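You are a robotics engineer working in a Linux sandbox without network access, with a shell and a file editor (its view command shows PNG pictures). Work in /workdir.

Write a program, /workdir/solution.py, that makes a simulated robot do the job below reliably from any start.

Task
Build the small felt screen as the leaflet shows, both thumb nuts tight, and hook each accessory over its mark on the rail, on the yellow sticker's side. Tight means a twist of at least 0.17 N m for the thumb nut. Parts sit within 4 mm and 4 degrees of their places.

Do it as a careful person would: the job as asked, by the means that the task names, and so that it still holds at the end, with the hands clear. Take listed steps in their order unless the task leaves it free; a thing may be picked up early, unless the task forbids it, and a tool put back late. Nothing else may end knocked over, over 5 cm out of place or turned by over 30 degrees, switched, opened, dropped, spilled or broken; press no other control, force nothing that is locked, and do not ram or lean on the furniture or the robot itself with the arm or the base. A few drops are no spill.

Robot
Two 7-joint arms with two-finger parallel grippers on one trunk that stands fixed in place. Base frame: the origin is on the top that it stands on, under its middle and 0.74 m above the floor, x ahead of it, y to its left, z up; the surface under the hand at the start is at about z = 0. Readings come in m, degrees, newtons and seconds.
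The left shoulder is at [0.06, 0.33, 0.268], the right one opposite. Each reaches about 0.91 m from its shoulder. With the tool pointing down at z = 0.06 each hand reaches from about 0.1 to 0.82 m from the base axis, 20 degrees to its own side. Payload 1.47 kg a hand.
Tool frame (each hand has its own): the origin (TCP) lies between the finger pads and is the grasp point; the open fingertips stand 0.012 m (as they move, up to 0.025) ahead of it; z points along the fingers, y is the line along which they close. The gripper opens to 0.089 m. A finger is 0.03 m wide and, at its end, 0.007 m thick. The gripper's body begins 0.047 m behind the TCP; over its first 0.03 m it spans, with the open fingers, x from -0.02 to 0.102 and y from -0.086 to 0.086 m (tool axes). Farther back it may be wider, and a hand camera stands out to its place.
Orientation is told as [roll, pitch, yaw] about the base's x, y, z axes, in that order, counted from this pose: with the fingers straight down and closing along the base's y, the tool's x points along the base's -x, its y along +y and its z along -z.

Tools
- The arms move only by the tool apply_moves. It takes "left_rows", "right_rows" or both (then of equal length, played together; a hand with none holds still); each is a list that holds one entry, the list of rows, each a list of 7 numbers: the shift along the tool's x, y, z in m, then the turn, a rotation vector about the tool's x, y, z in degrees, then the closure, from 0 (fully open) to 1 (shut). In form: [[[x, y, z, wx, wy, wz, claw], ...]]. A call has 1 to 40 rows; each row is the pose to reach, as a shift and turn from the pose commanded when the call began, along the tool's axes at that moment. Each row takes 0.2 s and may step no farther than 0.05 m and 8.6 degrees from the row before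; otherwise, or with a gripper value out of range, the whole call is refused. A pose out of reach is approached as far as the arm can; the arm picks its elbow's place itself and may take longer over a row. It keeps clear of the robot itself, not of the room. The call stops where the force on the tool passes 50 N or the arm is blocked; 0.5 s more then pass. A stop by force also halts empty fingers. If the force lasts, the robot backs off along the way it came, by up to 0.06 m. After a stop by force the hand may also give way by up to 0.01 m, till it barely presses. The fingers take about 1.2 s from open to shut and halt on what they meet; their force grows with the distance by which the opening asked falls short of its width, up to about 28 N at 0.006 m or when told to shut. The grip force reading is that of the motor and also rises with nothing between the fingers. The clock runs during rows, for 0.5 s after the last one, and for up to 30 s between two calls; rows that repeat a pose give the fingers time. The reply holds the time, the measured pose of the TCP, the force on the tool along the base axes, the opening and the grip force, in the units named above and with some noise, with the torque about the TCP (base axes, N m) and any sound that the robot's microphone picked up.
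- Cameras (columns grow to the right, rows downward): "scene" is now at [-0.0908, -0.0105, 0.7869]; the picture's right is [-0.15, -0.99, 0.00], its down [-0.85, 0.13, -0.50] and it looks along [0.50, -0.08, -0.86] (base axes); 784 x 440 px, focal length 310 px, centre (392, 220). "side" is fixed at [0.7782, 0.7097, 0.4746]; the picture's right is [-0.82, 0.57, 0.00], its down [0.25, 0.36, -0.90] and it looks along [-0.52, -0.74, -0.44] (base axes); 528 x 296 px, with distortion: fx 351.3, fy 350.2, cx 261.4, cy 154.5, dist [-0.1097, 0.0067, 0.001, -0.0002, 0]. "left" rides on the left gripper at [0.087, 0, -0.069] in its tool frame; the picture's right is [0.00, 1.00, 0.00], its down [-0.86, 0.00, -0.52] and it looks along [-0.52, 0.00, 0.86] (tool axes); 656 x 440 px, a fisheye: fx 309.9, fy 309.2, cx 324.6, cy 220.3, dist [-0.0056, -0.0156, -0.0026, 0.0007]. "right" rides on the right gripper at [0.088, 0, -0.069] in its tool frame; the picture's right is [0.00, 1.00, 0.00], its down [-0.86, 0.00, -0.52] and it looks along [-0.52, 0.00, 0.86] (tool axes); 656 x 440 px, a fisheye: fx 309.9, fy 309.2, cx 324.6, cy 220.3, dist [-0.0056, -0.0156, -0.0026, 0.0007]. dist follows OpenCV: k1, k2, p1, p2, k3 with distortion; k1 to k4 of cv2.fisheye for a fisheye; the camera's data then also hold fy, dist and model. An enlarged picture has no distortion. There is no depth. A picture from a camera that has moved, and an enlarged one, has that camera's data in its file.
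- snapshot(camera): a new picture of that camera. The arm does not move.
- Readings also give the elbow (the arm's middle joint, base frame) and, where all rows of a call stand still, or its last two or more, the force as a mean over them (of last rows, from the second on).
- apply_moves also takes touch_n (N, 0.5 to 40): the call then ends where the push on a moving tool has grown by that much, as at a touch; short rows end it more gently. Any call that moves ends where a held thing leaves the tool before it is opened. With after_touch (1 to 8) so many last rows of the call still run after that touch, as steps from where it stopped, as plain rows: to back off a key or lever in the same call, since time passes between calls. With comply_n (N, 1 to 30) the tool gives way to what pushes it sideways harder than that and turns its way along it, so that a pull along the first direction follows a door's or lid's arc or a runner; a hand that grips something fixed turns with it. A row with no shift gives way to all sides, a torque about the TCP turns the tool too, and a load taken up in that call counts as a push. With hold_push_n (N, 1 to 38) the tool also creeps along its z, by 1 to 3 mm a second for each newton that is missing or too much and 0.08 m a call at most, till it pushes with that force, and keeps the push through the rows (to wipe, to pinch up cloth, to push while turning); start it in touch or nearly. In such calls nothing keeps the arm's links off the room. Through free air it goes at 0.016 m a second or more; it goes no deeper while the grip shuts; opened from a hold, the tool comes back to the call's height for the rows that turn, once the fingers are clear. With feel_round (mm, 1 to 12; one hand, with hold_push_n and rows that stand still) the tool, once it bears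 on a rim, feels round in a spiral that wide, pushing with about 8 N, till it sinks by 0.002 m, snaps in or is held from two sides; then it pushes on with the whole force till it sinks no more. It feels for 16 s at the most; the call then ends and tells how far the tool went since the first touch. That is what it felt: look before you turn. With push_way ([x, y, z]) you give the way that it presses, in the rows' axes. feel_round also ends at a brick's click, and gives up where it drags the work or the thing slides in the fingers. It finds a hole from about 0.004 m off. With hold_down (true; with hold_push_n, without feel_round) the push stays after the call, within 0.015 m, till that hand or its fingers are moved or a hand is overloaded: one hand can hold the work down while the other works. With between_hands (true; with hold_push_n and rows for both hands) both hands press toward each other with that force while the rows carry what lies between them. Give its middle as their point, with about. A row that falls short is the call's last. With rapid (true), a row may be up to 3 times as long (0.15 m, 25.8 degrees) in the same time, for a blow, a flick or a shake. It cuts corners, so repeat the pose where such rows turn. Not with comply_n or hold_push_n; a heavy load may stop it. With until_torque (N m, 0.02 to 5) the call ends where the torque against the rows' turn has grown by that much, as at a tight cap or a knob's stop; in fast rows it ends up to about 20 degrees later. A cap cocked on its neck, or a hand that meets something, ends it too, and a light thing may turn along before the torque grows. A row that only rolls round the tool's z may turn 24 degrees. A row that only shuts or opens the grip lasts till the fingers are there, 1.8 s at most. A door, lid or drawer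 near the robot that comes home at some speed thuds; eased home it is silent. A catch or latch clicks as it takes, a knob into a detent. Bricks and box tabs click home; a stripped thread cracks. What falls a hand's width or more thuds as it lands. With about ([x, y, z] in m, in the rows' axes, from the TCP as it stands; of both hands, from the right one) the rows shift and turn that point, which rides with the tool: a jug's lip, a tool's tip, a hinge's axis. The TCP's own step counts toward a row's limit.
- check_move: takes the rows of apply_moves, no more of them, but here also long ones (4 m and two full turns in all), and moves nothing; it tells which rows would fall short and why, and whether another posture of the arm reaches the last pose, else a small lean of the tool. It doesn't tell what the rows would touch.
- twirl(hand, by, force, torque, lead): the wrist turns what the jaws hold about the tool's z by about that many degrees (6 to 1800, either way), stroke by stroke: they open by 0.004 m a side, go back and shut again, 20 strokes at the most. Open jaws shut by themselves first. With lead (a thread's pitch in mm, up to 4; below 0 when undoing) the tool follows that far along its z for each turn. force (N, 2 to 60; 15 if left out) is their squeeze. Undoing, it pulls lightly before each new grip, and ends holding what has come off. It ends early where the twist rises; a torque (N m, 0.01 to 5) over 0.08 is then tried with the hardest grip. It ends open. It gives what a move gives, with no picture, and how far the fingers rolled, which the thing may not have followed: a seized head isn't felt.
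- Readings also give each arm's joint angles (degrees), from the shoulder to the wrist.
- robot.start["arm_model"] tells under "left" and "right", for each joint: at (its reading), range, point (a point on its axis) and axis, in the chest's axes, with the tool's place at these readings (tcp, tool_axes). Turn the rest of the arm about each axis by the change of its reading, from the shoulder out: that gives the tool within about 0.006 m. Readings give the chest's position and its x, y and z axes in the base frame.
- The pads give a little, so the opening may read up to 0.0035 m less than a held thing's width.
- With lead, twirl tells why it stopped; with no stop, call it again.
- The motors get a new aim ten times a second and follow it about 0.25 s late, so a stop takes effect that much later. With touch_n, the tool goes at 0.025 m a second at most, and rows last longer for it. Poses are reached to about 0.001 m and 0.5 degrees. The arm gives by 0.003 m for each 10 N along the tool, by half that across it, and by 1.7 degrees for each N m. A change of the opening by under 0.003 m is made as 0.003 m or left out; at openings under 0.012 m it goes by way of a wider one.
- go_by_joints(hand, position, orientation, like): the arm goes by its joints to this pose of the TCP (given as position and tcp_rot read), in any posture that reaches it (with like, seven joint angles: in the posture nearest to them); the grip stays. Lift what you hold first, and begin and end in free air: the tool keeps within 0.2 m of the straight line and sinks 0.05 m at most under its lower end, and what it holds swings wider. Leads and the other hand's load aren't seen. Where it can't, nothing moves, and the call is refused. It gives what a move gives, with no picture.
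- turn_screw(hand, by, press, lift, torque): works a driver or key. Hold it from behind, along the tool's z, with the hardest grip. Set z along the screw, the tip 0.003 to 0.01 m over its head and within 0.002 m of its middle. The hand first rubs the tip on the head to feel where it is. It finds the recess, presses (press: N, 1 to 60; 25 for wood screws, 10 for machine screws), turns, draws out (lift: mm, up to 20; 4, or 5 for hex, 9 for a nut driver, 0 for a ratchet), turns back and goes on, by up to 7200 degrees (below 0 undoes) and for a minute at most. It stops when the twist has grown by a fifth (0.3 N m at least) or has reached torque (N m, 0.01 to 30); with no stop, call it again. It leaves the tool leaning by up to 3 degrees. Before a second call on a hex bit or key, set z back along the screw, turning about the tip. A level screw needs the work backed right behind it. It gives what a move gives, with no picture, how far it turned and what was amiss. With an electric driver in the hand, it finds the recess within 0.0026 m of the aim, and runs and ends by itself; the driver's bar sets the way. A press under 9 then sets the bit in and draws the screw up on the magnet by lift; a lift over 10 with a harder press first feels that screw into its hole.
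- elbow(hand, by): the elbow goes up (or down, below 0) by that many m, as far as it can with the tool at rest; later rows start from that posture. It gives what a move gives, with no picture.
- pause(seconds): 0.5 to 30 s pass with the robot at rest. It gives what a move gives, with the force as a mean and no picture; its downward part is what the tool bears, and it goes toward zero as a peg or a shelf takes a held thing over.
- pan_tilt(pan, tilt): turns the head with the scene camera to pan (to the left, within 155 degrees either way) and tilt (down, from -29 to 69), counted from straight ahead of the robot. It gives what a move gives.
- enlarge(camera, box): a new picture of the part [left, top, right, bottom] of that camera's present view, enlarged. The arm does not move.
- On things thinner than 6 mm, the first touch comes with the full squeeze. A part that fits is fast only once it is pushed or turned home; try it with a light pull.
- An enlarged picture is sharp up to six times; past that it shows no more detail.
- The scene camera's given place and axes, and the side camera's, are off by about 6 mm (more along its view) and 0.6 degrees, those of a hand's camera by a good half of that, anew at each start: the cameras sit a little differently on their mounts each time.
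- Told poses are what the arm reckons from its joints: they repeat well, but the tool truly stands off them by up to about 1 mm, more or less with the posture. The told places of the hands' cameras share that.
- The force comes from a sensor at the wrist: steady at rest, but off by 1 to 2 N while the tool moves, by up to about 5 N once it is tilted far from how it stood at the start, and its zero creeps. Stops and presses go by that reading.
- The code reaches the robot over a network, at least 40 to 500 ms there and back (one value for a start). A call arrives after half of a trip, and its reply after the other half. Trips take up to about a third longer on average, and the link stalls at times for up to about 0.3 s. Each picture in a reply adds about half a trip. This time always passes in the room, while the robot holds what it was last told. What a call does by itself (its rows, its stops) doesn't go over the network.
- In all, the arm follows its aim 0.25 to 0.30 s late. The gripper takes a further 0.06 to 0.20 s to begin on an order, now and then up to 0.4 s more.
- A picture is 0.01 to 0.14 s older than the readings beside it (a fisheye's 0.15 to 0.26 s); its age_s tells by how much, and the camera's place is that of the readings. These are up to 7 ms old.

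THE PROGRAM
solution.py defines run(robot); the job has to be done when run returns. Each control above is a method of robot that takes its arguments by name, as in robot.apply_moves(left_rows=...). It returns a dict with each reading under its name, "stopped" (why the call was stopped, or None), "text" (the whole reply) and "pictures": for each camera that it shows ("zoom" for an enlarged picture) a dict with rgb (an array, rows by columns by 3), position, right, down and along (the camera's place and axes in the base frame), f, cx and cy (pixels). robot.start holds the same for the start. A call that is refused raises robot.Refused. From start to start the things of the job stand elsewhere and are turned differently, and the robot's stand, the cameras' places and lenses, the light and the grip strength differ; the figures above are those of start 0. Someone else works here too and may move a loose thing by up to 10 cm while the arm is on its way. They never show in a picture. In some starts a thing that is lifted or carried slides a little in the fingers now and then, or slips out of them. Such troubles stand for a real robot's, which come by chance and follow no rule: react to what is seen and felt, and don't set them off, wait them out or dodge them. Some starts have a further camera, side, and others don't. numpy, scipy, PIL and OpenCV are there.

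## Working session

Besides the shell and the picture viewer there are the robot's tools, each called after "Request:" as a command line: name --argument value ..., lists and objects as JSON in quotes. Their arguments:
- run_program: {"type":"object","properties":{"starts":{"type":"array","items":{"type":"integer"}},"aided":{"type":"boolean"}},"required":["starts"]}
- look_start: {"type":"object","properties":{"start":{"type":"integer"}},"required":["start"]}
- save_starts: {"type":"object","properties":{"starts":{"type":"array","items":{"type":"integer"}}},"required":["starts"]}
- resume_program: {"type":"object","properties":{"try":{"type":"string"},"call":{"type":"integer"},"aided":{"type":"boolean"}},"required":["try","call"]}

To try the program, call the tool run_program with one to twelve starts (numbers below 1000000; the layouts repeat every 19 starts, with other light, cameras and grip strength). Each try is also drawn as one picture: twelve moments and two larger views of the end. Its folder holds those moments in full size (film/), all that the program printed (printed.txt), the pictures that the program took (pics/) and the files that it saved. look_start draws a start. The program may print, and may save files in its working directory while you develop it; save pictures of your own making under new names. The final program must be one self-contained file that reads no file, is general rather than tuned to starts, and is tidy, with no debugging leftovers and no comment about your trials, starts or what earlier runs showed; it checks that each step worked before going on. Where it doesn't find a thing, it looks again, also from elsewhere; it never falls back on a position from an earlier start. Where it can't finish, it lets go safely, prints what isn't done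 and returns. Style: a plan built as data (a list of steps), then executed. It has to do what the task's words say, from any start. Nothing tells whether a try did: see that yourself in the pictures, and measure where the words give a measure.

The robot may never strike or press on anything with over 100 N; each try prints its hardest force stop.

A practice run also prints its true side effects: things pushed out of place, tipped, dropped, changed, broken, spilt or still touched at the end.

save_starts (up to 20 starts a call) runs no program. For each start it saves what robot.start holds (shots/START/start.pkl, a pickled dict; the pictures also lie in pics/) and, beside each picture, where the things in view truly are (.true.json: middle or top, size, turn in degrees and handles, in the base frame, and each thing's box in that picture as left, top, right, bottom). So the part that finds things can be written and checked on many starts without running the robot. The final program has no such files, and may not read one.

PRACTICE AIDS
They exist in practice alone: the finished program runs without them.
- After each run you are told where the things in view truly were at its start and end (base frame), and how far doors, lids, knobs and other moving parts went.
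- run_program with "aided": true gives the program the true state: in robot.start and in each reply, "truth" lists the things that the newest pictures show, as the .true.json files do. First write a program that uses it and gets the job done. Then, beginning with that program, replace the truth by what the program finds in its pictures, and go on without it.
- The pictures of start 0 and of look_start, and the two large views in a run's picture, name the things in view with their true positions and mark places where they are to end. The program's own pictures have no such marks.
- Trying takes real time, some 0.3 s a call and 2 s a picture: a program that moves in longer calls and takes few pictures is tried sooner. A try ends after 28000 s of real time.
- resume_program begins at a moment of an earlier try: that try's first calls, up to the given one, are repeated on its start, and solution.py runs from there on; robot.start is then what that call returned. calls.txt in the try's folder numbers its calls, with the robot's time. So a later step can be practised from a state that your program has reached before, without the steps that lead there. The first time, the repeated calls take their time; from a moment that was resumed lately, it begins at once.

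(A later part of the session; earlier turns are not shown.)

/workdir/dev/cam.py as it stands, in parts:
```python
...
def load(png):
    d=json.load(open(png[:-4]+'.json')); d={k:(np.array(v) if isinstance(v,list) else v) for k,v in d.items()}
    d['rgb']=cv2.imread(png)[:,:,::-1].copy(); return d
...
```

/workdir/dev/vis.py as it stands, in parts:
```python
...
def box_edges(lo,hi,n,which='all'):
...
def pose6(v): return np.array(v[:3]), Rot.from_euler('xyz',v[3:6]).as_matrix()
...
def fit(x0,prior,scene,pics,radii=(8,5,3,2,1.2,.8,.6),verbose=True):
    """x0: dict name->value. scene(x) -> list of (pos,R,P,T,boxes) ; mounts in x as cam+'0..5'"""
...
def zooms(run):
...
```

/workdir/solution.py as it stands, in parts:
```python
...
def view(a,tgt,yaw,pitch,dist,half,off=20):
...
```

View /workdir/dev/t.png

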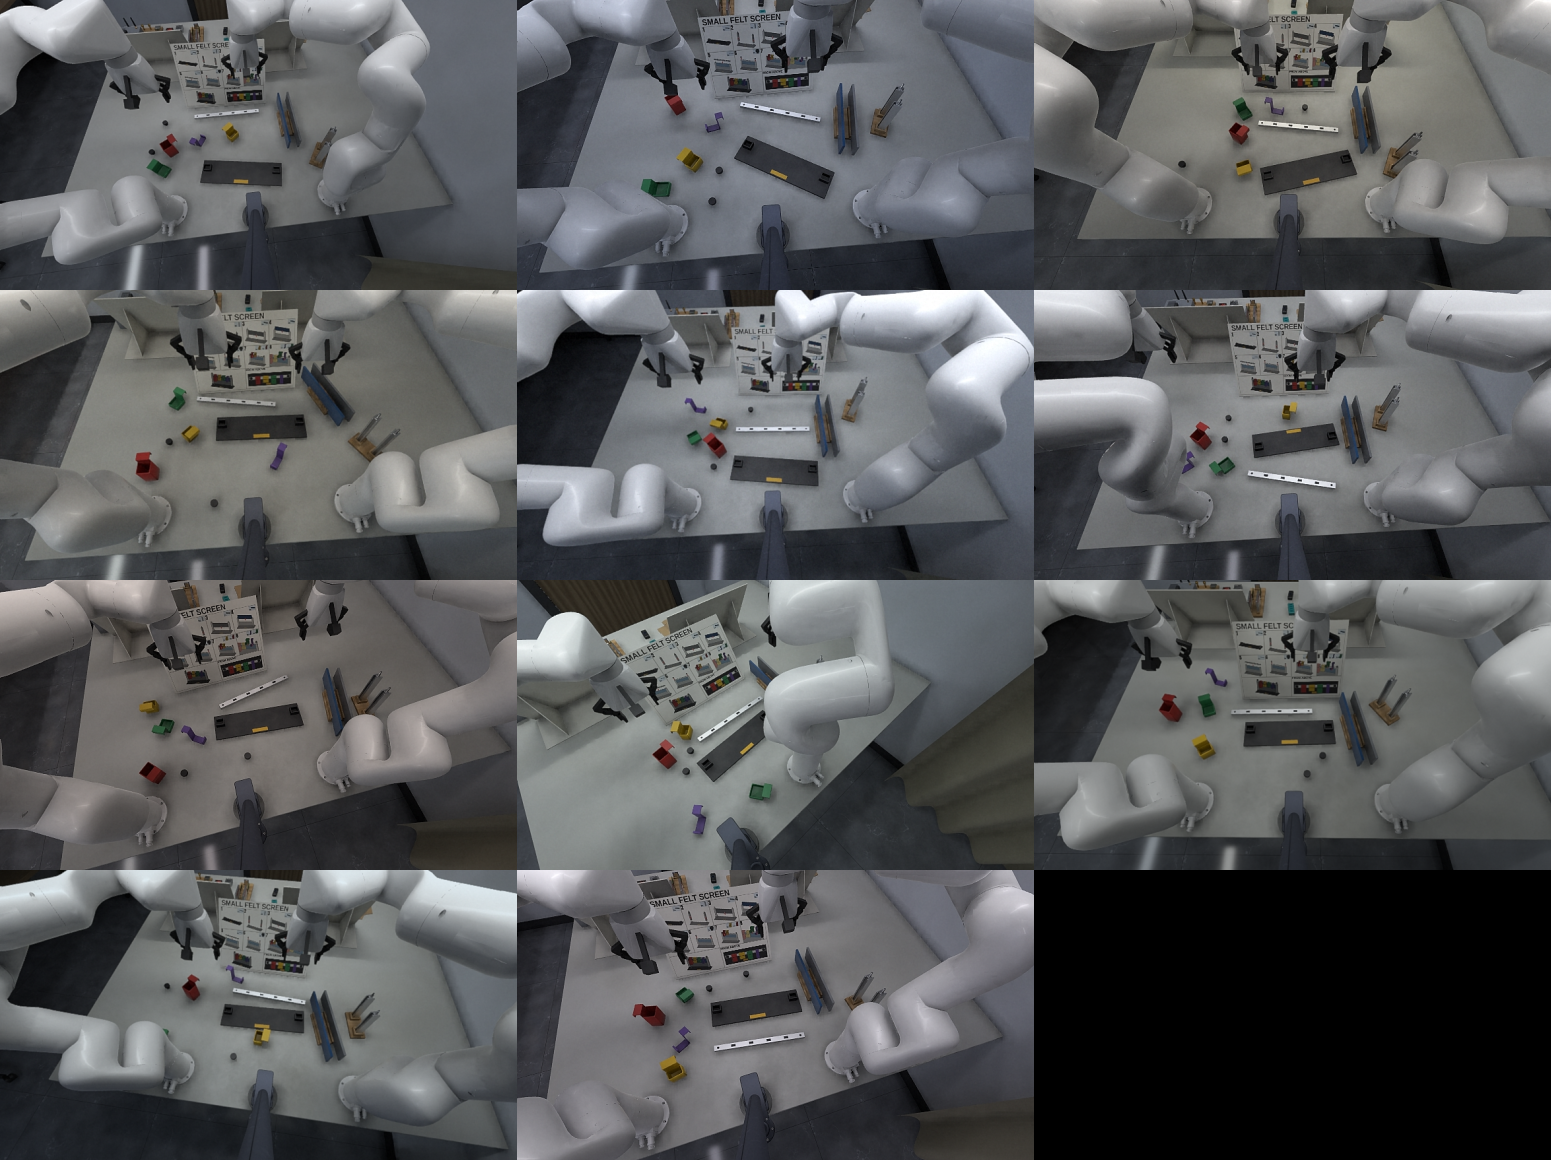

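```bash
cd /workdir/dev; cat > g6.py <<'E'
from vis import *
import re,ast,sys
R0=np.diag([-1.,1,-1])
rows=[]
for l in open('/workdir/runs/005_start0/printed.txt'):
    g=re.findall(r'\[[^\]]*\]',l)
    rows.append((l.split()[0],np.array(ast.literal_eval(g[1])),np.array(ast.literal_eval(g[2]))))
def scene(x):
    B=[([-x['L'],-x['W'],0],[x['L'],x['W'],x['t']])]; E=[box_edges(*B[0],(60,25,0),'top')]
    for sx in(-1,1):
        c=np.array([sx*x['sx'],x['sy'],0]); a,b,w=x['a'],x['b'],x['w']
        E+=[box_edges(c+[-a,-b,x['t']],c+[a,b,x['h']],(8,8,0),'top'),box_edges(c+[-a-w,-b-w,x['t']],c+[a+w,b+w,x['h']],(8,8,4))]
        B+=[(c+[-a-w,-b-w,0],c+[-a,b+w,x['h']]),(c+[a,-b-w,0],c+[a+w,b+w,x['h']]),(c+[-a-w,-b-w,0],c+[a+w,-b,x['h']]),(c+[-a-w,b,0],c+[a+w,b+w,x['h']])]
    E+=[box_edges([-x['kx'],x['k0'],x['t']],[x['kx'],x['k1'],x['kz']],(12,4,0),'top')]
    E+=[box_edges([-x['L2'],-x['W2'],-1],[x['L2'],x['W2'],x['t2']],(60,25,0),'top')]
    B[0]=([-x['L2'],-x['W2'],x['t2']],[x['L2'],x['W2'],x['t']])
    P=np.vstack([e[0] for e in E]);T=np.vstack([e[1] for e in E])
    return [(*pose6([x['x'],x['y'],x['z'],0,0,x['yaw']]),P,T,B)]
for mode in(0,1):
    Z=zooms('005_start0'); P=Z[:11]+Z[15:23]
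    for p in P:
        p.sees=[0]
        best=min(((np.linalg.norm((p.p-r[1])@(Rot.from_euler('xyz',r[2],degrees=True).as_matrix()@R0)-[.088,0,-.069]),i) for i,r in enumerate(rows) if r[0]==p.cam))
        r=rows[best[1]]; R=p.R@np.array([[0,1,0],[-.8560,0,-.5170],[-.5170,0,.8560]])
        q=r[1]+R@[.0875,0,-.069]; p.dd=p.p-q
        if mode: p.p=q
    x=json.load(open('g1.json')); x.update(t=.0097,kz=.0102,k0=-.049,k1=-.033,L2=.1747,W2=.0522,t2=.0003,L=.1747,W=.0522)
    pr={k:.002 for k in x if k not in('L','L2','t2')}; pr['yaw']=.02; pr['z']=.002
    for c in('left','right'):
        for i in range(6): pr[c+str(i)]=.004 if i<3 else .006
    x=fit(x,pr,scene,P,(3,2,2,1.2,.8,.6))
    print({k:round(float(v)*1e3,2) for k,v in x.items()})
    if mode==0: json.dump(x,open('g1b.json','w'))
    for p in P:
        y=fit(x,dict(x=.003,y=.003,z=.003,yaw=.01),scene,[p],(1.5,1.,.6),verbose=False)
        print(p.cam[0],np.round([(y[k]-x[k])*1e3 for k in('x','y','z','yaw')],1),np.round(p.dd*1e3,1) if mode==0 else '',end='; ')
    print()
E
python3 g6.py
```

```text
resid mm [(401, 0.21), (211, 0.74), (259, 0.16), (225, 0.55), (135, 0.1), (97, 0.16), (126, 0.11), (147, 0.16), (96, 0.27), (114, 0.12), (113, 0.14), (402, 0.24), (223, 0.1), (396, 0.15), (262, 0.13), (139, 0.27), (159, 0.17), (122, 0.09), (134, 0.09)]
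{'L': 174.7, 'W': 52.38, 't': 5.99, 'sx': 150.01, 'sy': 12.64, 'a': 13.75, 'b': 10.78, 'w': 2.97, 'h': 28.35, 'kx': 30.3, 'k0': -49.0, 'k1': -33.0, 'x': 315.45, 'y': -2.11, 'z': 14.71, 'yaw': -1643.24, 'left0': 0.11, 'left1': 5.03, 'left2': -8.08, 'left3': 6.02, 'left4': 7.29, 'left5': -0.69, 'right0': -1.98, 'right1': 11.28, 'right2': -5.86, 'right3': -3.02, 'right4': 0.71, 'right5': 0.79, 'kz': 377.88, 'L2': 174.7, 'W2': 52.4, 't2': 0.3}
r [ 0.1 -0.1  0.   0.8] [ 1.4 -0.2 -0.2]; r [ 0.8  0.3 -0.2  1.2] [ 1.2 -0.1 -0.4]; r [ 0.  -0.2  0.3  0.1] [ 1.4 -0.2  0. ]; r [ 0.7 -0.5  0.   1.1] [ 1.2 -0.1 -0.3]; r [ 0.   0.  -0.3  0.5] [1.3 0.2 0.2]; r [ 0.7 -0.2 -0.4 -0.1] [ 1.6 -0.1 -0.3]; r [-0.1 -0.2 -0.7  0.9] [ 1.1 -0.  -0.3]; r [-0.1 -0.2 -0.   0.9] [1.4 0.1 0.1]; r [ 1.  -0.2 -0.3  0.8] [ 1.4 -0.1  0.2]; r [1.  0.1 0.6 0.6] [ 1.3 -0.2 -0.2]; r [ 0.3 -0.2  0.8  2.3] [ 1.3 -0.2 -0.3]; l [-0.2  0.3  0.  -0.1] [1.2 0.  0.5]; l [-0.1  0.1  0.1 -0. ] [0.5 0.7 0.5]; l [-0.   0.2  0.1  0.2] [-0.1 -0.2  0.3]; l [-0.1  0.2  0.2 -0.1] [ 0.4 -0.7  0.3]; l [ 0.4 -0.2 -0.6 -0.7] [ 0.5 -0.9  0.4]; l [ 0.3  0.  -0.3  1. ] [-0.2 -0.  -0. ]; l [ 0.3  0.3 -0.6  1.1] [0.5 0.9 0.2]; l [ 0.1  0.1 -0.2 -0.2] [ 1.3 -0.3  0.2]; 
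resid mm [(432, 0.18), (249, 0.25), (427, 0.28), (260, 0.13), (117, 0.17), (163, 0.09), (112, 0.34), (112, 0.16), (97, 0.37), (141, 0.22), (129, 0.28), (437, 0.24), (254, 0.11), (425, 0.31), (291, 0.1), (124, 0.08), (155, 0.29), (120, 0.12), (139, 0.2)]
{'L': 174.7, 'W': 52.36, 't': 6.89, 'sx': 150.22, 'sy': 12.56, 'a': 13.68, 'b': 10.68, 'w': 3.11, 'h': 29.16, 'kx': 30.25, 'k0': -47.57, 'k1': -33.22, 'x': 314.86, 'y': -2.09, 'z': -76.34, 'yaw': -1646.2, 'left0': 0.06, 'left1': -41.2, 'left2': 69.2, 'left3': 5.0, 'left4': 5.95, 'left5': 1.89, 'right0': -1.65, 'right1': -35.37, 'right2': 71.41, 'right3': -4.42, 'right4': -1.86, 'right5': 3.53, 'kz': 8.99, 'L2': 174.7, 'W2': 52.24, 't2': 0.3}
r [ 0.  -0.3  0.2  0.1] ; r [ 0.1 -0.4  0.2  0.5] ; r [0.2 0.1 0.3 0. ] ; r [ 0.  -0.1  0.3  0.2] ; r [-0.2 -0.  -0.4  0.5] ; r [-0.1 -0.1  0.   0.3] ; r [-0.3 -0.5 -0.3  1. ] ; r [ 0.1  0.  -0.3 -0.5] ; r [ 0.3 -0.3 -1.   0.1] ; r [-0.  -0.1 -0.5 -0. ] ; r [0.4 0.1 0.2 0.8] ; l [-0.   0.1 -0.3 -0. ] ; l [-0.   0.5 -0.3  0. ] ; l [-0.1  0.6  0.   0.1] ; l [-0.   0.   0.1  0. ] ; l [-0.  -0.  -0.1 -0. ] ; l [0.  0.3 0.  0.3] ; l [ 0.1  0.2 -0.5  0.2] ; l [ 0.4  0.2 -1.1 -0.4] ; 
```

```bash
cd /workdir
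mkdir -p dev/src; cat > dev/src/10_geometry.py <<'E'
"""Builds the small felt screen of the leaflet and hangs its four accessories on the rail.

The parts are found by matching their models to the pictures. The job is the list PLAN; each
step fetches one part, lines it up with its place by the hand's camera, sets it in by touch and
checks the result. Lengths are in m and angles in degrees, except where a name or a comment says mm.
"""
import itertools

import cv2
import numpy as np
from scipy.spatial.transform import Rotation

MM = 0.001


class Setback(Exception):
    """An attempt did not work out; the step may be tried again."""


# ---------------------------------------------------------------- poses (4 x 4 matrices)

def frame(x=0.0, y=0.0, z=0.0, yaw=0.0, pitch=0.0, roll=0.0):
    pose = np.eye(4)
    pose[:3, :3] = Rotation.from_euler("xyz", [roll, pitch, yaw], degrees=True).as_matrix()
    pose[:3, 3] = x, y, z
    return pose


def nudge(vector):
    """The pose of a shift and a rotation vector in radians."""
    pose = np.eye(4)
    pose[:3, :3] = cv2.Rodrigues(np.asarray(vector[3:6], float))[0]
    pose[:3, 3] = vector[:3]
    return pose


def as_vector(pose):
    return np.r_[pose[:3, 3], Rotation.from_matrix(pose[:3, :3]).as_rotvec()]


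def inverse(pose):
    return np.linalg.inv(pose)


def carry(pose, points):
    return np.asarray(points, float) @ pose[:3, :3].T + pose[:3, 3]


def shifted(pose, shift):
    moved = pose.copy()
    moved[:3, 3] += shift
    return moved


def raised(pose, height):
    return shifted(pose, [0.0, 0.0, height])


def heading(pose):
    return np.degrees(np.arctan2(pose[1, 0], pose[0, 0]))


def gap_between(a, b):
    """Distance and angle between two poses."""
    step = as_vector(inverse(a) @ b)
    return np.linalg.norm(step[:3]), np.degrees(np.linalg.norm(step[3:]))


def lengths(vectors):
    return np.linalg.norm(vectors, axis=-1)


def wrap(angle):
    return (angle + 180.0) % 360.0 - 180.0


FINGERS_DOWN = np.diag([-1.0, 1.0, -1.0, 1.0])


E
cat > dev/src/20_shapes.py <<'E'
# ---------------------------------------------------------------- models of the parts

class Shape:
    """A rigid thing as boxes and upright cylinders, with the edges and colours that a camera sees.

    The building methods take mm.
    """

    def __init__(self, spacing=3.0):
        self.spacing = spacing
        self.boxes = np.zeros((0, 2, 3))
        self.drums = []
        self.points = np.zeros((0, 3))
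        self.tangents = np.zeros((0, 3))
        self.colours = {}

    def line(self, start, end):
        start, end = np.array(start, float), np.array(end, float)
        length = np.linalg.norm(end - start)
        count = int(np.clip(length / self.spacing, 2, 36))
        share = np.linspace(0, 1, 2 * count + 1)[1::2, None] * 0.9 + 0.05
        self.points = np.vstack([self.points, (start + share * (end - start)) * MM])
        self.tangents = np.vstack([self.tangents, np.tile((end - start) / length, (count, 1))])

    def rectangle(self, xs, ys, z):
        for x in xs:
            self.line((x, ys[0], z), (x, ys[1], z))
        for y in ys:
            self.line((xs[0], y, z), (xs[1], y, z))

    def circle(self, x, y, z, radius, count=24):
        angle = np.linspace(0, 2 * np.pi, count, endpoint=False)
        ring = np.c_[np.cos(angle), np.sin(angle), 0 * angle]
        self.points = np.vstack([self.points, (ring * radius + (x, y, z)) * MM])
        self.tangents = np.vstack([self.tangents, np.cross([0, 0, 1], ring)])

    def box(self, xs, ys, zs, edges="top bottom sides", inset=0.15):
        """A solid; its edges are drawn in a little because they are rounded."""
        self.boxes = np.vstack([self.boxes, [np.array([xs, ys, zs]).T * MM]])
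        xs, ys, zs = ((low + inset, high - inset) for low, high in (xs, ys, zs))
        if "top" in edges:
            self.rectangle(xs, ys, zs[1])
        if "bottom" in edges:
            self.rectangle(xs, ys, zs[0])
        if "sides" in edges:
            for x, y in itertools.product(xs, ys):
                self.line((x, y, zs[0]), (x, y, zs[1]))

    def drum(self, radius, low, high):
        self.drums.append((radius * MM, low * MM, high * MM))

    def paint(self, colour, xs, ys, zs):
        spots = np.array(list(itertools.product(xs, ys, zs)), float) * MM
        self.colours[colour] = np.vstack([self.colours.get(colour, np.zeros((0, 3))), spots])

    def solids(self):
        """All solids as boxes."""
        return np.array([*self.boxes, *([(-r, -r, low), (r, r, high)] for r, low, high in self.drums)])

    def corners(self):
        return np.array([c for box in self.solids() for c in itertools.product(*box.T)])

    def hides(self, points, eye, grow=-0.45 * MM):
        """Which of the points this shape covers from the eye; all in the shape's axes."""
        ray = eye - points
        ray[np.abs(ray) < 1e-9] = 1e-9
        hidden = np.zeros(len(points), bool)
        for low, high in self.boxes:
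            a, b = (low - grow - points) / ray, (high + grow - points) / ray
            enter, leave = np.minimum(a, b).max(1), np.maximum(a, b).min(1)
            hidden |= (enter < leave) & (leave > 0) & (enter < 1)
        for radius, low, high in self.drums:
            a, b = (low - grow - points[:, 2]) / ray[:, 2], (high + grow - points[:, 2]) / ray[:, 2]
            enter, leave = np.maximum(np.minimum(a, b), 0), np.minimum(np.maximum(a, b), 1)
            nearest = -(points * ray)[:, :2].sum(1) / (ray[:, :2] ** 2).sum(1)
            spot = points + np.clip(nearest, enter, leave)[:, None] * ray
            hidden |= (enter < leave) & (lengths(spot[:, :2]) < radius + grow)
        return hidden

    def edges_from(self, eye):
        """Points and tangents of the edges that show from the eye."""
        points, tangents = [self.points], [self.tangents]
        for radius, low, high in self.drums:
            distance = np.hypot(eye[0], eye[1])
            for side in (-1, 1) if distance > 3 * radius else ():
                angle = np.arctan2(eye[1], eye[0]) + side * np.arccos(radius / distance)
                heights = np.linspace(low, high, 10)[1:-1]
                points.append([(radius * np.cos(angle), radius * np.sin(angle), z) for z in heights])
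                tangents.append([(0, 0, 1)] * len(heights))
        points, tangents = np.vstack(points), np.vstack(tangents)
        shown = ~self.hides(points, eye)
        return points[shown], tangents[shown]


def span(middle, size):
    return middle - size / 2, middle + size / 2


def foot_shape():
    shape = Shape()
    shape.box(span(0, 350), span(0, 105), (2, 10), "top bottom", 0.25)
    for x in (-150, 150):
        for side in (-1, 1):
            shape.box(span(x + side * 15.25, 4), span(12.5, 28.5), (10, 32), "")
            shape.box(span(x, 34.5), span(12.5 + side * 12.25, 4), (10, 32), "")
        shape.rectangle(span(x, 27.1), span(12.5, 21.1), 31.7)
        shape.rectangle(span(x, 33.9), span(12.5, 27.9), 31.7)
    shape.rectangle((-30, 30), (-49, -33), 10.2)
    shape.paint("dark", np.linspace(-165, 165, 10), (-25, 12, 44), (10,))
    shape.paint("yellow", (-20, 0, 20), (-41,), (10,))
    return shape


def post_shape():
    shape = Shape(2.5)
    for side in (-1, 1):
        shape.box(span(0, 26), span(side * 7.6, 4.8), (0, 152), inset=0.08)
    shape.box(span(0, 14), span(0, 10.4), (0, 152), "")
    for x, z in itertools.product((-6.9, 6.9), (0.1, 151.9)):
        shape.line((x, -5, z), (x, 5, z))
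    shape.drum(3, 152, 177)
    shape.circle(0, 0, 177.5, 2.7, 10)
    shape.paint("plain", (-8, 8), (-7, 7), (100, 150))
    return shape


def panel_shape(colour):
    shape = Shape()
    shape.box(span(0, 284), span(0, 9), (0, 66), inset=0.1)
    shape.paint(colour, np.linspace(-130, 130, 9), (0,), (30, 58))
    return shape


def rail_shape():
    shape = Shape()
    shape.box(span(0, 330), span(0, 20), (0, 14), "top bottom", 0.05)
    for x in (-150, 150):
        shape.circle(x, 0, 14, 4.25, 12)
    for x in (-99, -33, 33, 99):
        shape.rectangle(span(x, 12), span(0, 8), 14.1)
    shape.paint("bright", (-125, -80, -55, -12, 12, 55, 80, 125), (0,), (14,))
    shape.paint("dark", (-99, -33, 33, 99), (0,), (14,))
    return shape


def nut_shape():
    shape = Shape()
    shape.drum(7.5, 0, 9)
    shape.drum(12.2, 9, 21.7)
    shape.circle(0, 0, 0.1, 7.5, 20)
    shape.circle(0, 0, 9.2, 12.1, 28)
    shape.circle(0, 0, 21.6, 12.1, 28)
    shape.paint("dark", (-6, 0, 6), (-6, 0, 6), (21,))
    return shape


def accessory_shape(colour, width, height, depth, rim):
    """The origin lies under the middle of the hook's gap, and y points to the hook's lip."""
    shape, xs, front = Shape(), span(0, width), -13.5 - depth
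    shape.box(xs, (-13.5, 13.5), (height - 3, height), "top", 0.2)
    shape.box(xs, (-13.5, -10.5), (0, height - 3), "sides", 0.2)
    shape.box(xs, (10.5, 13.5), (height - 17, height - 3), "bottom sides", 0.2)
    for x in xs:
        shape.line((x * 0.99, -10, height - 2.8), (x * 0.99, 10, height - 2.8))
    if rim:
        shape.box(xs, (front, -13.5), (0, rim), inset=0.55)
    else:
        shape.box(xs, (front, -13.5), (0, 6), "top bottom", 0.2)
        shape.box(xs, (front, front + 6), (6, 24), "top sides", 0.2)
    across = np.array([-1, 0, 1]) * (width / 2 - 4)
    shape.paint(colour, across, (-9, 0, 9), (height,))
    shape.paint(colour, across, np.linspace(front + 4, -18, 3), (rim or 6,))
    return shape


def post_holder_shape():
    shape = Shape()
    shape.box(span(0, 60), span(0, 120), (0, 12), "top bottom")
    for y in (-35, 35):
        shape.box(span(0, 38), span(y, 32), (12, 28), "top")
    shape.paint("wood", (-25, 25), np.linspace(-54, 54, 6), (12,))
    return shape


def leaflet_shape():
    """The leaning sheet, as the steps of a solid wedge; x runs along it and y to its back."""
    shape = Shape()
    for low in range(0, 265, 20):
        shape.box(span(0, 420), (-96.5 + low * 0.71, 96.5), (low, min(low + 20, 265)), "")
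    return shape


def block_shape(xs, ys, zs):
    shape = Shape()
    shape.box(xs, ys, zs, "")
    return shape


def fingertip_reach(opening):
    """How far the fingertips stand ahead of the TCP."""
    return np.sqrt(0.055 ** 2 - (opening / 2 - 0.009) ** 2) - 0.0298


def gripper_shape(opening):
    """The gripper in the tool's axes."""
    shape, tip, inner = Shape(), fingertip_reach(opening) / MM, opening / 2 / MM
    for side in (-1, 1):
        for half, ys, zs in ((16, (0, 7), (tip - 42, tip)), (10, (7, 13), (tip - 42, tip - 10)),
                             (16, (4, 18), (tip - 70, tip - 40)), (8, (18, 50 - inner / 6), (-85, tip - 50))):
            shape.box((-half, half), sorted(side * (inner + y) for y in ys), zs, "")
    shape.box((-26, 32), (-52, 52), (-85, -47), "")
    shape.box((-37, 37), (-52, 52), (-160, -85), "")
    shape.box((-57, -37), (-20, 20), (-122, -81), "")
    shape.box((37, 80), (-6, 6), (-128, -88), "")
    shape.box((77, 113), (-13, 13), (-101, -65), "")
    return shape


E
cat > dev/src/30_vision.py <<'E'
# ---------------------------------------------------------------- pictures and model matching

HUES = {"red": (0, 16), "wood": (32, 14), "yellow": (47, 16), "green": (140, 30),
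        "blue": (212, 18), "purple": (266, 22)}


def ramp(values, low, high):
    return np.clip((values - low) / (high - low), 0, 1)


class Picture:
    """One picture with its camera; covers lists (shape, pose) of what may stand in the view."""

    def __init__(self, data, eye, covers=()):
        self.rgb = np.asarray(data["rgb"], np.float32)
        self.size = np.array(self.rgb.shape[1::-1])
        self.eye = eye
        self.covers = list(covers)
        self.focal = np.array([data["f"], data.get("fy", data["f"])], float)
        self.centre = np.array([data["cx"], data["cy"]], float) - 0.5
        self.fisheye = np.array(data["dist"]) if data.get("model") == "fisheye" else None
        self.white = self.table_colour()
        self.tones = cv2.GaussianBlur(100 * np.sqrt(self.rgb / self.white + 0.02), (0, 0), 0.9)
        self.tints = {}

    def table_colour(self):
        pixels = self.rgb[::4, ::4].reshape(-1, 3) + 1
        level = pixels.mean(1)
        light = pixels[level >= 0.72 * np.percentile(level, 90)]
        return np.median(light, axis=0)

    def project(self, points):
        local = (points - self.eye[:3, 3]) @ self.eye[:3, :3]
        if self.fisheye is None:
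            return local[..., :2] / np.maximum(local[..., 2:], 1e-3) * self.focal + self.centre
        radius = lengths(local[..., :2]) + 1e-12
        angle = np.arctan2(radius, local[..., 2])
        bent = angle * np.polyval([*self.fisheye[::-1], 1], angle ** 2)
        return local[..., :2] * (bent / radius)[..., None] * self.focal + self.centre

    def inside(self, pixels, margin=0.0):
        return ((pixels > margin) & (pixels < self.size - 1 - margin)).all(-1)

    def shows(self, points, margin=2.0):
        """Which points lie in the picture with nothing known in front of them."""
        shown = self.inside(self.project(points), margin)
        for shape, pose in self.covers:
            back = inverse(pose)
            shown &= ~shape.hides(carry(back, points), carry(back, self.eye[:3, 3]), 0.8 * MM)
        return shown

    @staticmethod
    def sample(image, pixels):
        pixels = np.clip(pixels, -9, 9999).astype(np.float32)
        return cv2.remap(image, pixels[..., 0], pixels[..., 1], cv2.INTER_LINEAR)

    def tint(self, colour):
        """How well each pixel goes with the colour, from 0 to 1."""
        if colour not in self.tints:
            balanced = cv2.GaussianBlur((self.rgb / self.white).astype(np.float32), (0, 0), 1.0)
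            hue, strength, level = cv2.split(cv2.cvtColor(balanced, cv2.COLOR_RGB2HSV))
            plain = ramp(strength * np.minimum(level / 0.3, 1), 0.4, 0.25)
            if colour in HUES:
                middle, width = HUES[colour]
                least = {"yellow": 0.45, "wood": 0.2}.get(colour, 0.22)
                match = ramp(np.abs(wrap(hue - middle)), 1.5 * width, 0.8 * width)
                match *= ramp(strength, least, least + 0.12) * ramp(level, 0.08, 0.16)
            else:
                match = plain * {"dark": ramp(level, 0.68, 0.52), "bright": ramp(level, 0.8, 1.05),
                                 "grey": ramp(level, 0.9, 0.72) * ramp(level, 0.1, 0.2),
                                 "plain": ramp(level, 0.2, 0.35)}[colour]
            self.tints[colour] = match.astype(np.float32)
        return self.tints[colour]

    def match_edges(self, shape, pose, reach):
        """Looks for the shape's edges within reach of where the pose puts them.

        Gives for each edge point in view its place, how far the picture's edge lies off (m),
        how that distance changes as the point moves, and how distinct the edge is (0 for none).
        """
        points, tangents = shape.edges_from(carry(inverse(pose), self.eye[:3, 3]))
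        points, tangents = carry(pose, points), tangents @ pose[:3, :3].T
        shown = self.shows(points, 5)
        points, tangents = points[shown], tangents[shown]
        if not len(points):
            return points, np.zeros(0), points, np.zeros(0)
        pixels = self.project(points)
        slopes = np.stack([self.project(points + step) - pixels for step in np.eye(3) * 1e-5], -1) / 1e-5
        along = np.einsum("nij,nj->ni", slopes, tangents)
        along /= lengths(along)[:, None] + 1e-9
        normal = along[:, ::-1] * (1, -1)
        levers = np.einsum("ni,nij->nj", normal, slopes)
        scale = lengths(levers)
        width = max(reach * np.median(scale), 1.5)
        steps = np.arange(-np.ceil(width) - 2, np.ceil(width) + 2.1, 0.5)
        line = pixels[:, None] + steps[:, None] * normal[:, None]
        profile = np.mean([self.sample(self.tones, line + k * along[:, None]) for k in (-3, -1.5, 0, 1.5, 3)], 0)
        change, steps = lengths(profile[:, 2:] - profile[:, :-2]), steps[1:-1]
        before, here, after = change[:, :-2], change[:, 1:-1], change[:, 2:]
        steps = steps[1:-1]
        peaks = (here >= before) & (here > after) & (np.abs(steps) <= width) & self.inside(line[:, 2:-2], 2)
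        rating = peaks * np.sqrt(here) * np.exp(-0.7 * (steps / width) ** 2)
        best = np.arange(len(points)), rating.argmax(1)
        bend = np.minimum(before[best] - 2 * here[best] + after[best], -1e-6)
        offset = steps[best[1]] + 0.25 * np.clip((before[best] - after[best]) / bend, -2, 2)
        noise = max(np.percentile(change, 30), 0.25)
        distinct = ramp(here[best], 2 * noise, 6 * noise + 1.5) * peaks[best]
        return points, offset / scale, levers / scale[:, None], distinct

    def pixel_size(self, place):
        return np.linalg.norm(place - self.eye[:3, 3]) / self.focal[0]

    def agreement(self, shape, pose):
        """The share of the edges in view that the picture confirms, the same for the colours, and
        the share of the edges that is in view."""
        slack = max(0.5 * MM, 0.8 * self.pixel_size(pose[:3, 3]))
        points, offset, _, distinct = self.match_edges(shape, pose, 2.5 * slack)
        if len(points) < 8:
            return 0.0, 0.0, 0.0
        matches = []
        for colour, spots in shape.colours.items():
            spots = carry(pose, spots)
            spots = spots[self.shows(spots)]
            if len(spots):
                matches.append(self.sample(self.tint(colour), self.project(spots)[None]).mean())
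        in_view = len(points) / len(shape.edges_from(carry(inverse(pose), self.eye[:3, 3]))[0])
        return np.mean(ramp(distinct, 0, 0.5) * (np.abs(offset) < slack)), np.mean(matches or [1.0]), in_view


def edge_equations(picture, shape, pose, reach):
    """Edge points with weighted offsets and levers; points far off or faint count for little."""
    points, offset, levers, distinct = picture.match_edges(shape, pose, reach)
    spread = max(0.3 * reach, 0.15 * MM, 0.3 * picture.pixel_size(pose[:3, 3]))
    weight = np.sqrt(distinct / (1 + (offset / spread) ** 2) * min(1, 60 / max(len(points), 1))) / spread
    return points, offset * weight, levers * weight[:, None]


def moment_rows(points, levers, pose):
    """How the offsets change with a small shift and turn of a body, in the axes of its pose."""
    return np.c_[levers @ pose[:3, :3], np.cross(points - pose[:3, 3], levers) @ pose[:3, :3]]


def narrowing(reach):
    """Search widths from reach down to half a millimetre, each used twice."""
    count = max(2, int(np.log(reach / (0.5 * MM)) / np.log(1.6)) + 1)
    return np.repeat(np.geomspace(reach, 0.5 * MM, count), 2)


def fit(pictures, shape, guess, doubt, reach, pivot=None):
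    """The pose near the guess at which the shape's edges lie on those of the pictures.

    doubt tells how far the guess may be off, in mm along and degrees about the axes of the pivot,
    which are the base's axes at the shape's origin unless given.
    """
    pivot = frame(*guess[:3, 3]) if pivot is None else pivot
    inner = inverse(pivot) @ guess
    stiffness = np.diag(1 / np.r_[np.array(doubt[:3]) * MM, np.radians(doubt[3:])])
    moved = pivot
    for width in narrowing(reach):
        rows, wanted = [stiffness], [-stiffness @ as_vector(inverse(pivot) @ moved)]
        for picture in pictures:
            points, offset, levers = edge_equations(picture, shape, moved @ inner, width)
            rows.append(moment_rows(points, levers, moved))
            wanted.append(offset)
        moved = moved @ nudge(np.linalg.lstsq(np.vstack(rows), np.concatenate(wanted), rcond=None)[0])
    return moved @ inner


def fit_mount(pictures, shape, pose):
    """Finds how a hand's camera sits off its told place, from views of one thing on the table.

    Each view may also be shifted a little by itself, as the arm's readings are not exact.
    Gives the camera's correction and the thing's pose.
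    """
    count = len(pictures)
    doubt = np.r_[[4 * MM] * 3, [0.006] * 3, 0.02, 0.02, 1e-5, 1e-5, 1e-5, 0.1, [0.35 * MM] * 3 * count]
    state, told = np.zeros(len(doubt)), [picture.eye for picture in pictures]
    upright = frame(*pose[:3, 3])
    for width in np.r_[narrowing(7 * MM), 0.0]:
        place = upright @ nudge(state[6:12])
        placed = place @ inverse(upright) @ pose
        rows, wanted = [np.diag(1 / doubt)], [-state / doubt]
        for index, picture in enumerate(pictures):
            own = slice(12 + 3 * index, 15 + 3 * index)
            picture.eye = shifted(told[index] @ nudge(state[:6]), state[own])
            points, offset, levers = edge_equations(picture, shape, placed, max(width, 0.5 * MM))
            block = np.zeros((len(points), len(doubt)))
            block[:, :6] = -moment_rows(points, levers, picture.eye)
            block[:, 6:12] = moment_rows(points, levers, place)
            block[:, own] = -levers
            rows.append(block)
            wanted.append(offset)
        state += np.linalg.lstsq(np.vstack(rows) * doubt, np.concatenate(wanted), rcond=None)[0] * doubt
    return nudge(state[:6]), placed


E
cat > dev/build.py <<'E'
import glob,sys,re
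final='--final' in sys.argv
extra=[a for a in sys.argv[1:] if not a.startswith('--')]
src=''.join(open(f).read() for f in sorted(glob.glob('/workdir/dev/src/*.py')))
if final: src=''.join(l for l in src.splitlines(True) if not l.rstrip().endswith('#D'))
else: src+='\n\n'+open('/workdir/dev/debug.py').read()
open('/workdir/dev/lib.py','w').write(src)
for e in extra: src+='\n\n'+open(e).read()
if '--lib' not in sys.argv: open('/workdir/solution.py','w').write(src)
compile(src,'solution.py','exec'); print(len(src.splitlines()),'lines')
E
cat > dev/debug.py <<'E'
DEBUG = {"n": 0, "robot": None, "pics": True}
def overlay(picture, items, gamma=0.7):
    im = (255 * np.clip(picture.rgb / picture.white.mean() * 0.7, 0, 1) ** gamma).astype(np.uint8)[:, :, ::-1].copy()
    for k, (shape, pose) in enumerate(items):
        pts, off, lev, dis = picture.match_edges(shape, pose, 1.2 * MM)
        slack = max(0.5 * MM, 0.8 * picture.pixel_size(pose[:3, 3]))
        for u, o, d in zip(picture.project(pts), off, dis):
            cv2.circle(im, (int(u[0] * 16), int(u[1] * 16)), 14, (0, 200, 0) if abs(o) < slack and d > .25 else (0, 0, 255), -1, cv2.LINE_AA, 4)
    return im
def dump(tag, picture, *items):
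    DEBUG["n"] += 1
    if DEBUG["pics"]:
        cv2.imwrite("dbg_%03d_%s.jpg" % (DEBUG["n"], tag.replace(" ", "_")), overlay(picture, items), [1, 88])
def show(pose):
    e = Rotation.from_matrix(pose[:3, :3]).as_euler("xyz", degrees=True)
    return "(%.1f %.1f %.1f | %.2f %.2f %.2f)" % (*(pose[:3, 3] * 1e3), *e)
def log(*a):
    print(*[(np.round(x, 2) if isinstance(x, (np.ndarray, float, np.floating, tuple)) else x) for x in a])
E
python3 dev/build.py --lib
cat > dev/t1.py <<'E'
from lib import *
from cam import load
import glob,re,ast
def zp(run):
    out=[]
    for f in sorted(glob.glob(f'/workdir/runs/{run}/pics/*.png')):
        n=f.split('_')[-1][:-4]
        if n=='zoom':
            d=load(f); eye=np.eye(4); U,_,V=np.linalg.svd(np.array([d['right'],d['down'],d['along']]).T); eye[:3,:3]=U@V; eye[:3,3]=d['position']
            p=Picture(d,eye); p.cam=cam; out.append(p)
        else: cam=n
    return out
if __name__=='__main__':
    Z=zp('005_start0'); Y=zp('004_start0'); F=foot_shape(); M={}
    for h,idx in(('right',[0,2,5,7]),('right',[1,3,4,6]),('right',range(11)),('left',[15,17,20,22]),('left',[16,18,19,21]),('left',range(15,23))):
        P=[Z[i] for i in idx]; e=[p.eye for p in P]
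        m,pl=fit_mount(P,F,frame(.313,0,0,-93)); print(h,show(m),show(pl),[np.round(p.agreement(F,pl),2)[0] for p in P]); M[h]=m
        for p,x in zip(P,e): p.eye=x
    for p in Z+Y:
        if p.cam in M: p.eye=p.eye@M[p.cam]
    ims=[]
    def t(sh,P,g,doubt=(3,3,1,.01,.01,3)):
        r=fit(P,sh,g,doubt,4*MM); print(show(r),[np.round(p.agreement(sh,r),2) for p in P]); ims.append(overlay(P[-1],[(sh,r)]))
    t(F,[Y[1]],frame(.315,-.002,0,-94))
    t(post_shape(),[Z[11],Z[12],Z[13],Z[14]],frame(.405,-.431,.012,-70))
    t(rail_shape(),[Z[0],Z[1],Z[2]],frame(.411,-.08,0,-89))
    t(nut_shape(),[Y[9],Y[10]],frame(.331,.391,0))
    t(accessory_shape('purple',26,73,48,0),[Y[12],Z[25]],frame(.507,.272,0,-69)@frame(0,.024))
    t(post_holder_shape(),[Z[11],Z[14]],frame(.437,-.419,0,-70))
    ims=[cv2.resize(i,(520,520),interpolation=cv2.INTER_AREA) for i in ims]
    cv2.imwrite('t.png',np.vstack([np.hstack(ims[:3]),np.hstack(ims[3:6])]))
E
cd dev; time python3 t1.py
```

```text
513 lines
right (-2.6 6.1 3.9 | -0.02 0.31 -0.33) (314.6 -2.2 0.0 | -0.00 -0.00 -93.64) [np.float64(0.87), np.float64(0.51), np.float64(0.85), np.float64(0.93)]
right (-1.7 -0.9 0.3 | -0.48 -0.02 0.26) (316.5 3.7 0.0 | 0.00 0.00 -94.36) [np.float64(0.79), np.float64(0.52), np.float64(0.49), np.float64(0.97)]
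right (-2.4 4.2 3.3 | -0.48 0.05 0.22) (316.1 -2.3 0.0 | 0.00 0.00 -94.27) [np.float64(0.88), np.float64(0.79), np.float64(0.86), np.float64(0.85), np.float64(0.76), np.float64(0.99), np.float64(0.93), np.float64(0.97), np.float64(0.98), np.float64(0.78), np.float64(0.56)]
left (0.4 -2.1 0.8 | 0.05 0.28 0.17) (315.2 -2.0 0.0 | 0.00 -0.00 -94.35) [np.float64(0.87), np.float64(0.83), np.float64(0.96), np.float64(1.0)]
left (-0.5 -2.5 1.2 | 0.05 0.46 0.16) (315.4 -2.1 0.0 | 0.00 -0.00 -94.27) [np.float64(0.8), np.float64(0.86), np.float64(0.87), np.float64(0.91)]
left (0.0 -2.3 0.9 | 0.06 0.36 0.15) (315.3 -2.0 0.0 | 0.00 -0.00 -94.32) [np.float64(0.87), np.float64(0.8), np.float64(0.83), np.float64(0.86), np.float64(0.86), np.float64(0.95), np.float64(0.89), np.float64(0.93)]
(315.8 -2.3 -1.2 | 0.00 0.00 -94.44) [array([0.99, 1.  , 0.28])]
(405.7 -431.4 14.3 | 0.00 -0.00 -69.84) [array([0.82, 0.99, 1.  ]), array([0.79, 1.  , 1.  ]), array([0.73, 1.  , 1.  ]), array([0.82, 1.  , 0.68])]
(412.4 -80.2 0.8 | -0.00 0.00 -89.19) [array([0.66, 1.  , 1.  ]), array([0.72, 0.99, 1.  ]), array([0.73, 1.  , 0.89])]
(330.5 391.4 -0.4 | -0.00 -0.00 -0.00) [array([0.97, 1.  , 1.  ]), array([0.79, 1.  , 1.  ])]
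(530.5 280.8 0.1 | 0.00 -0.00 -68.32) [array([0.88, 1.  , 1.  ]), array([0.88, 0.98, 1.  ])]
(435.1 -420.8 0.7 | 0.00 0.00 -69.87) [array([0.55, 0.82, 0.82]), array([0., 0., 0.])]
real	0m3.108s
user	0m3.939s
sys	0m0.562s
```

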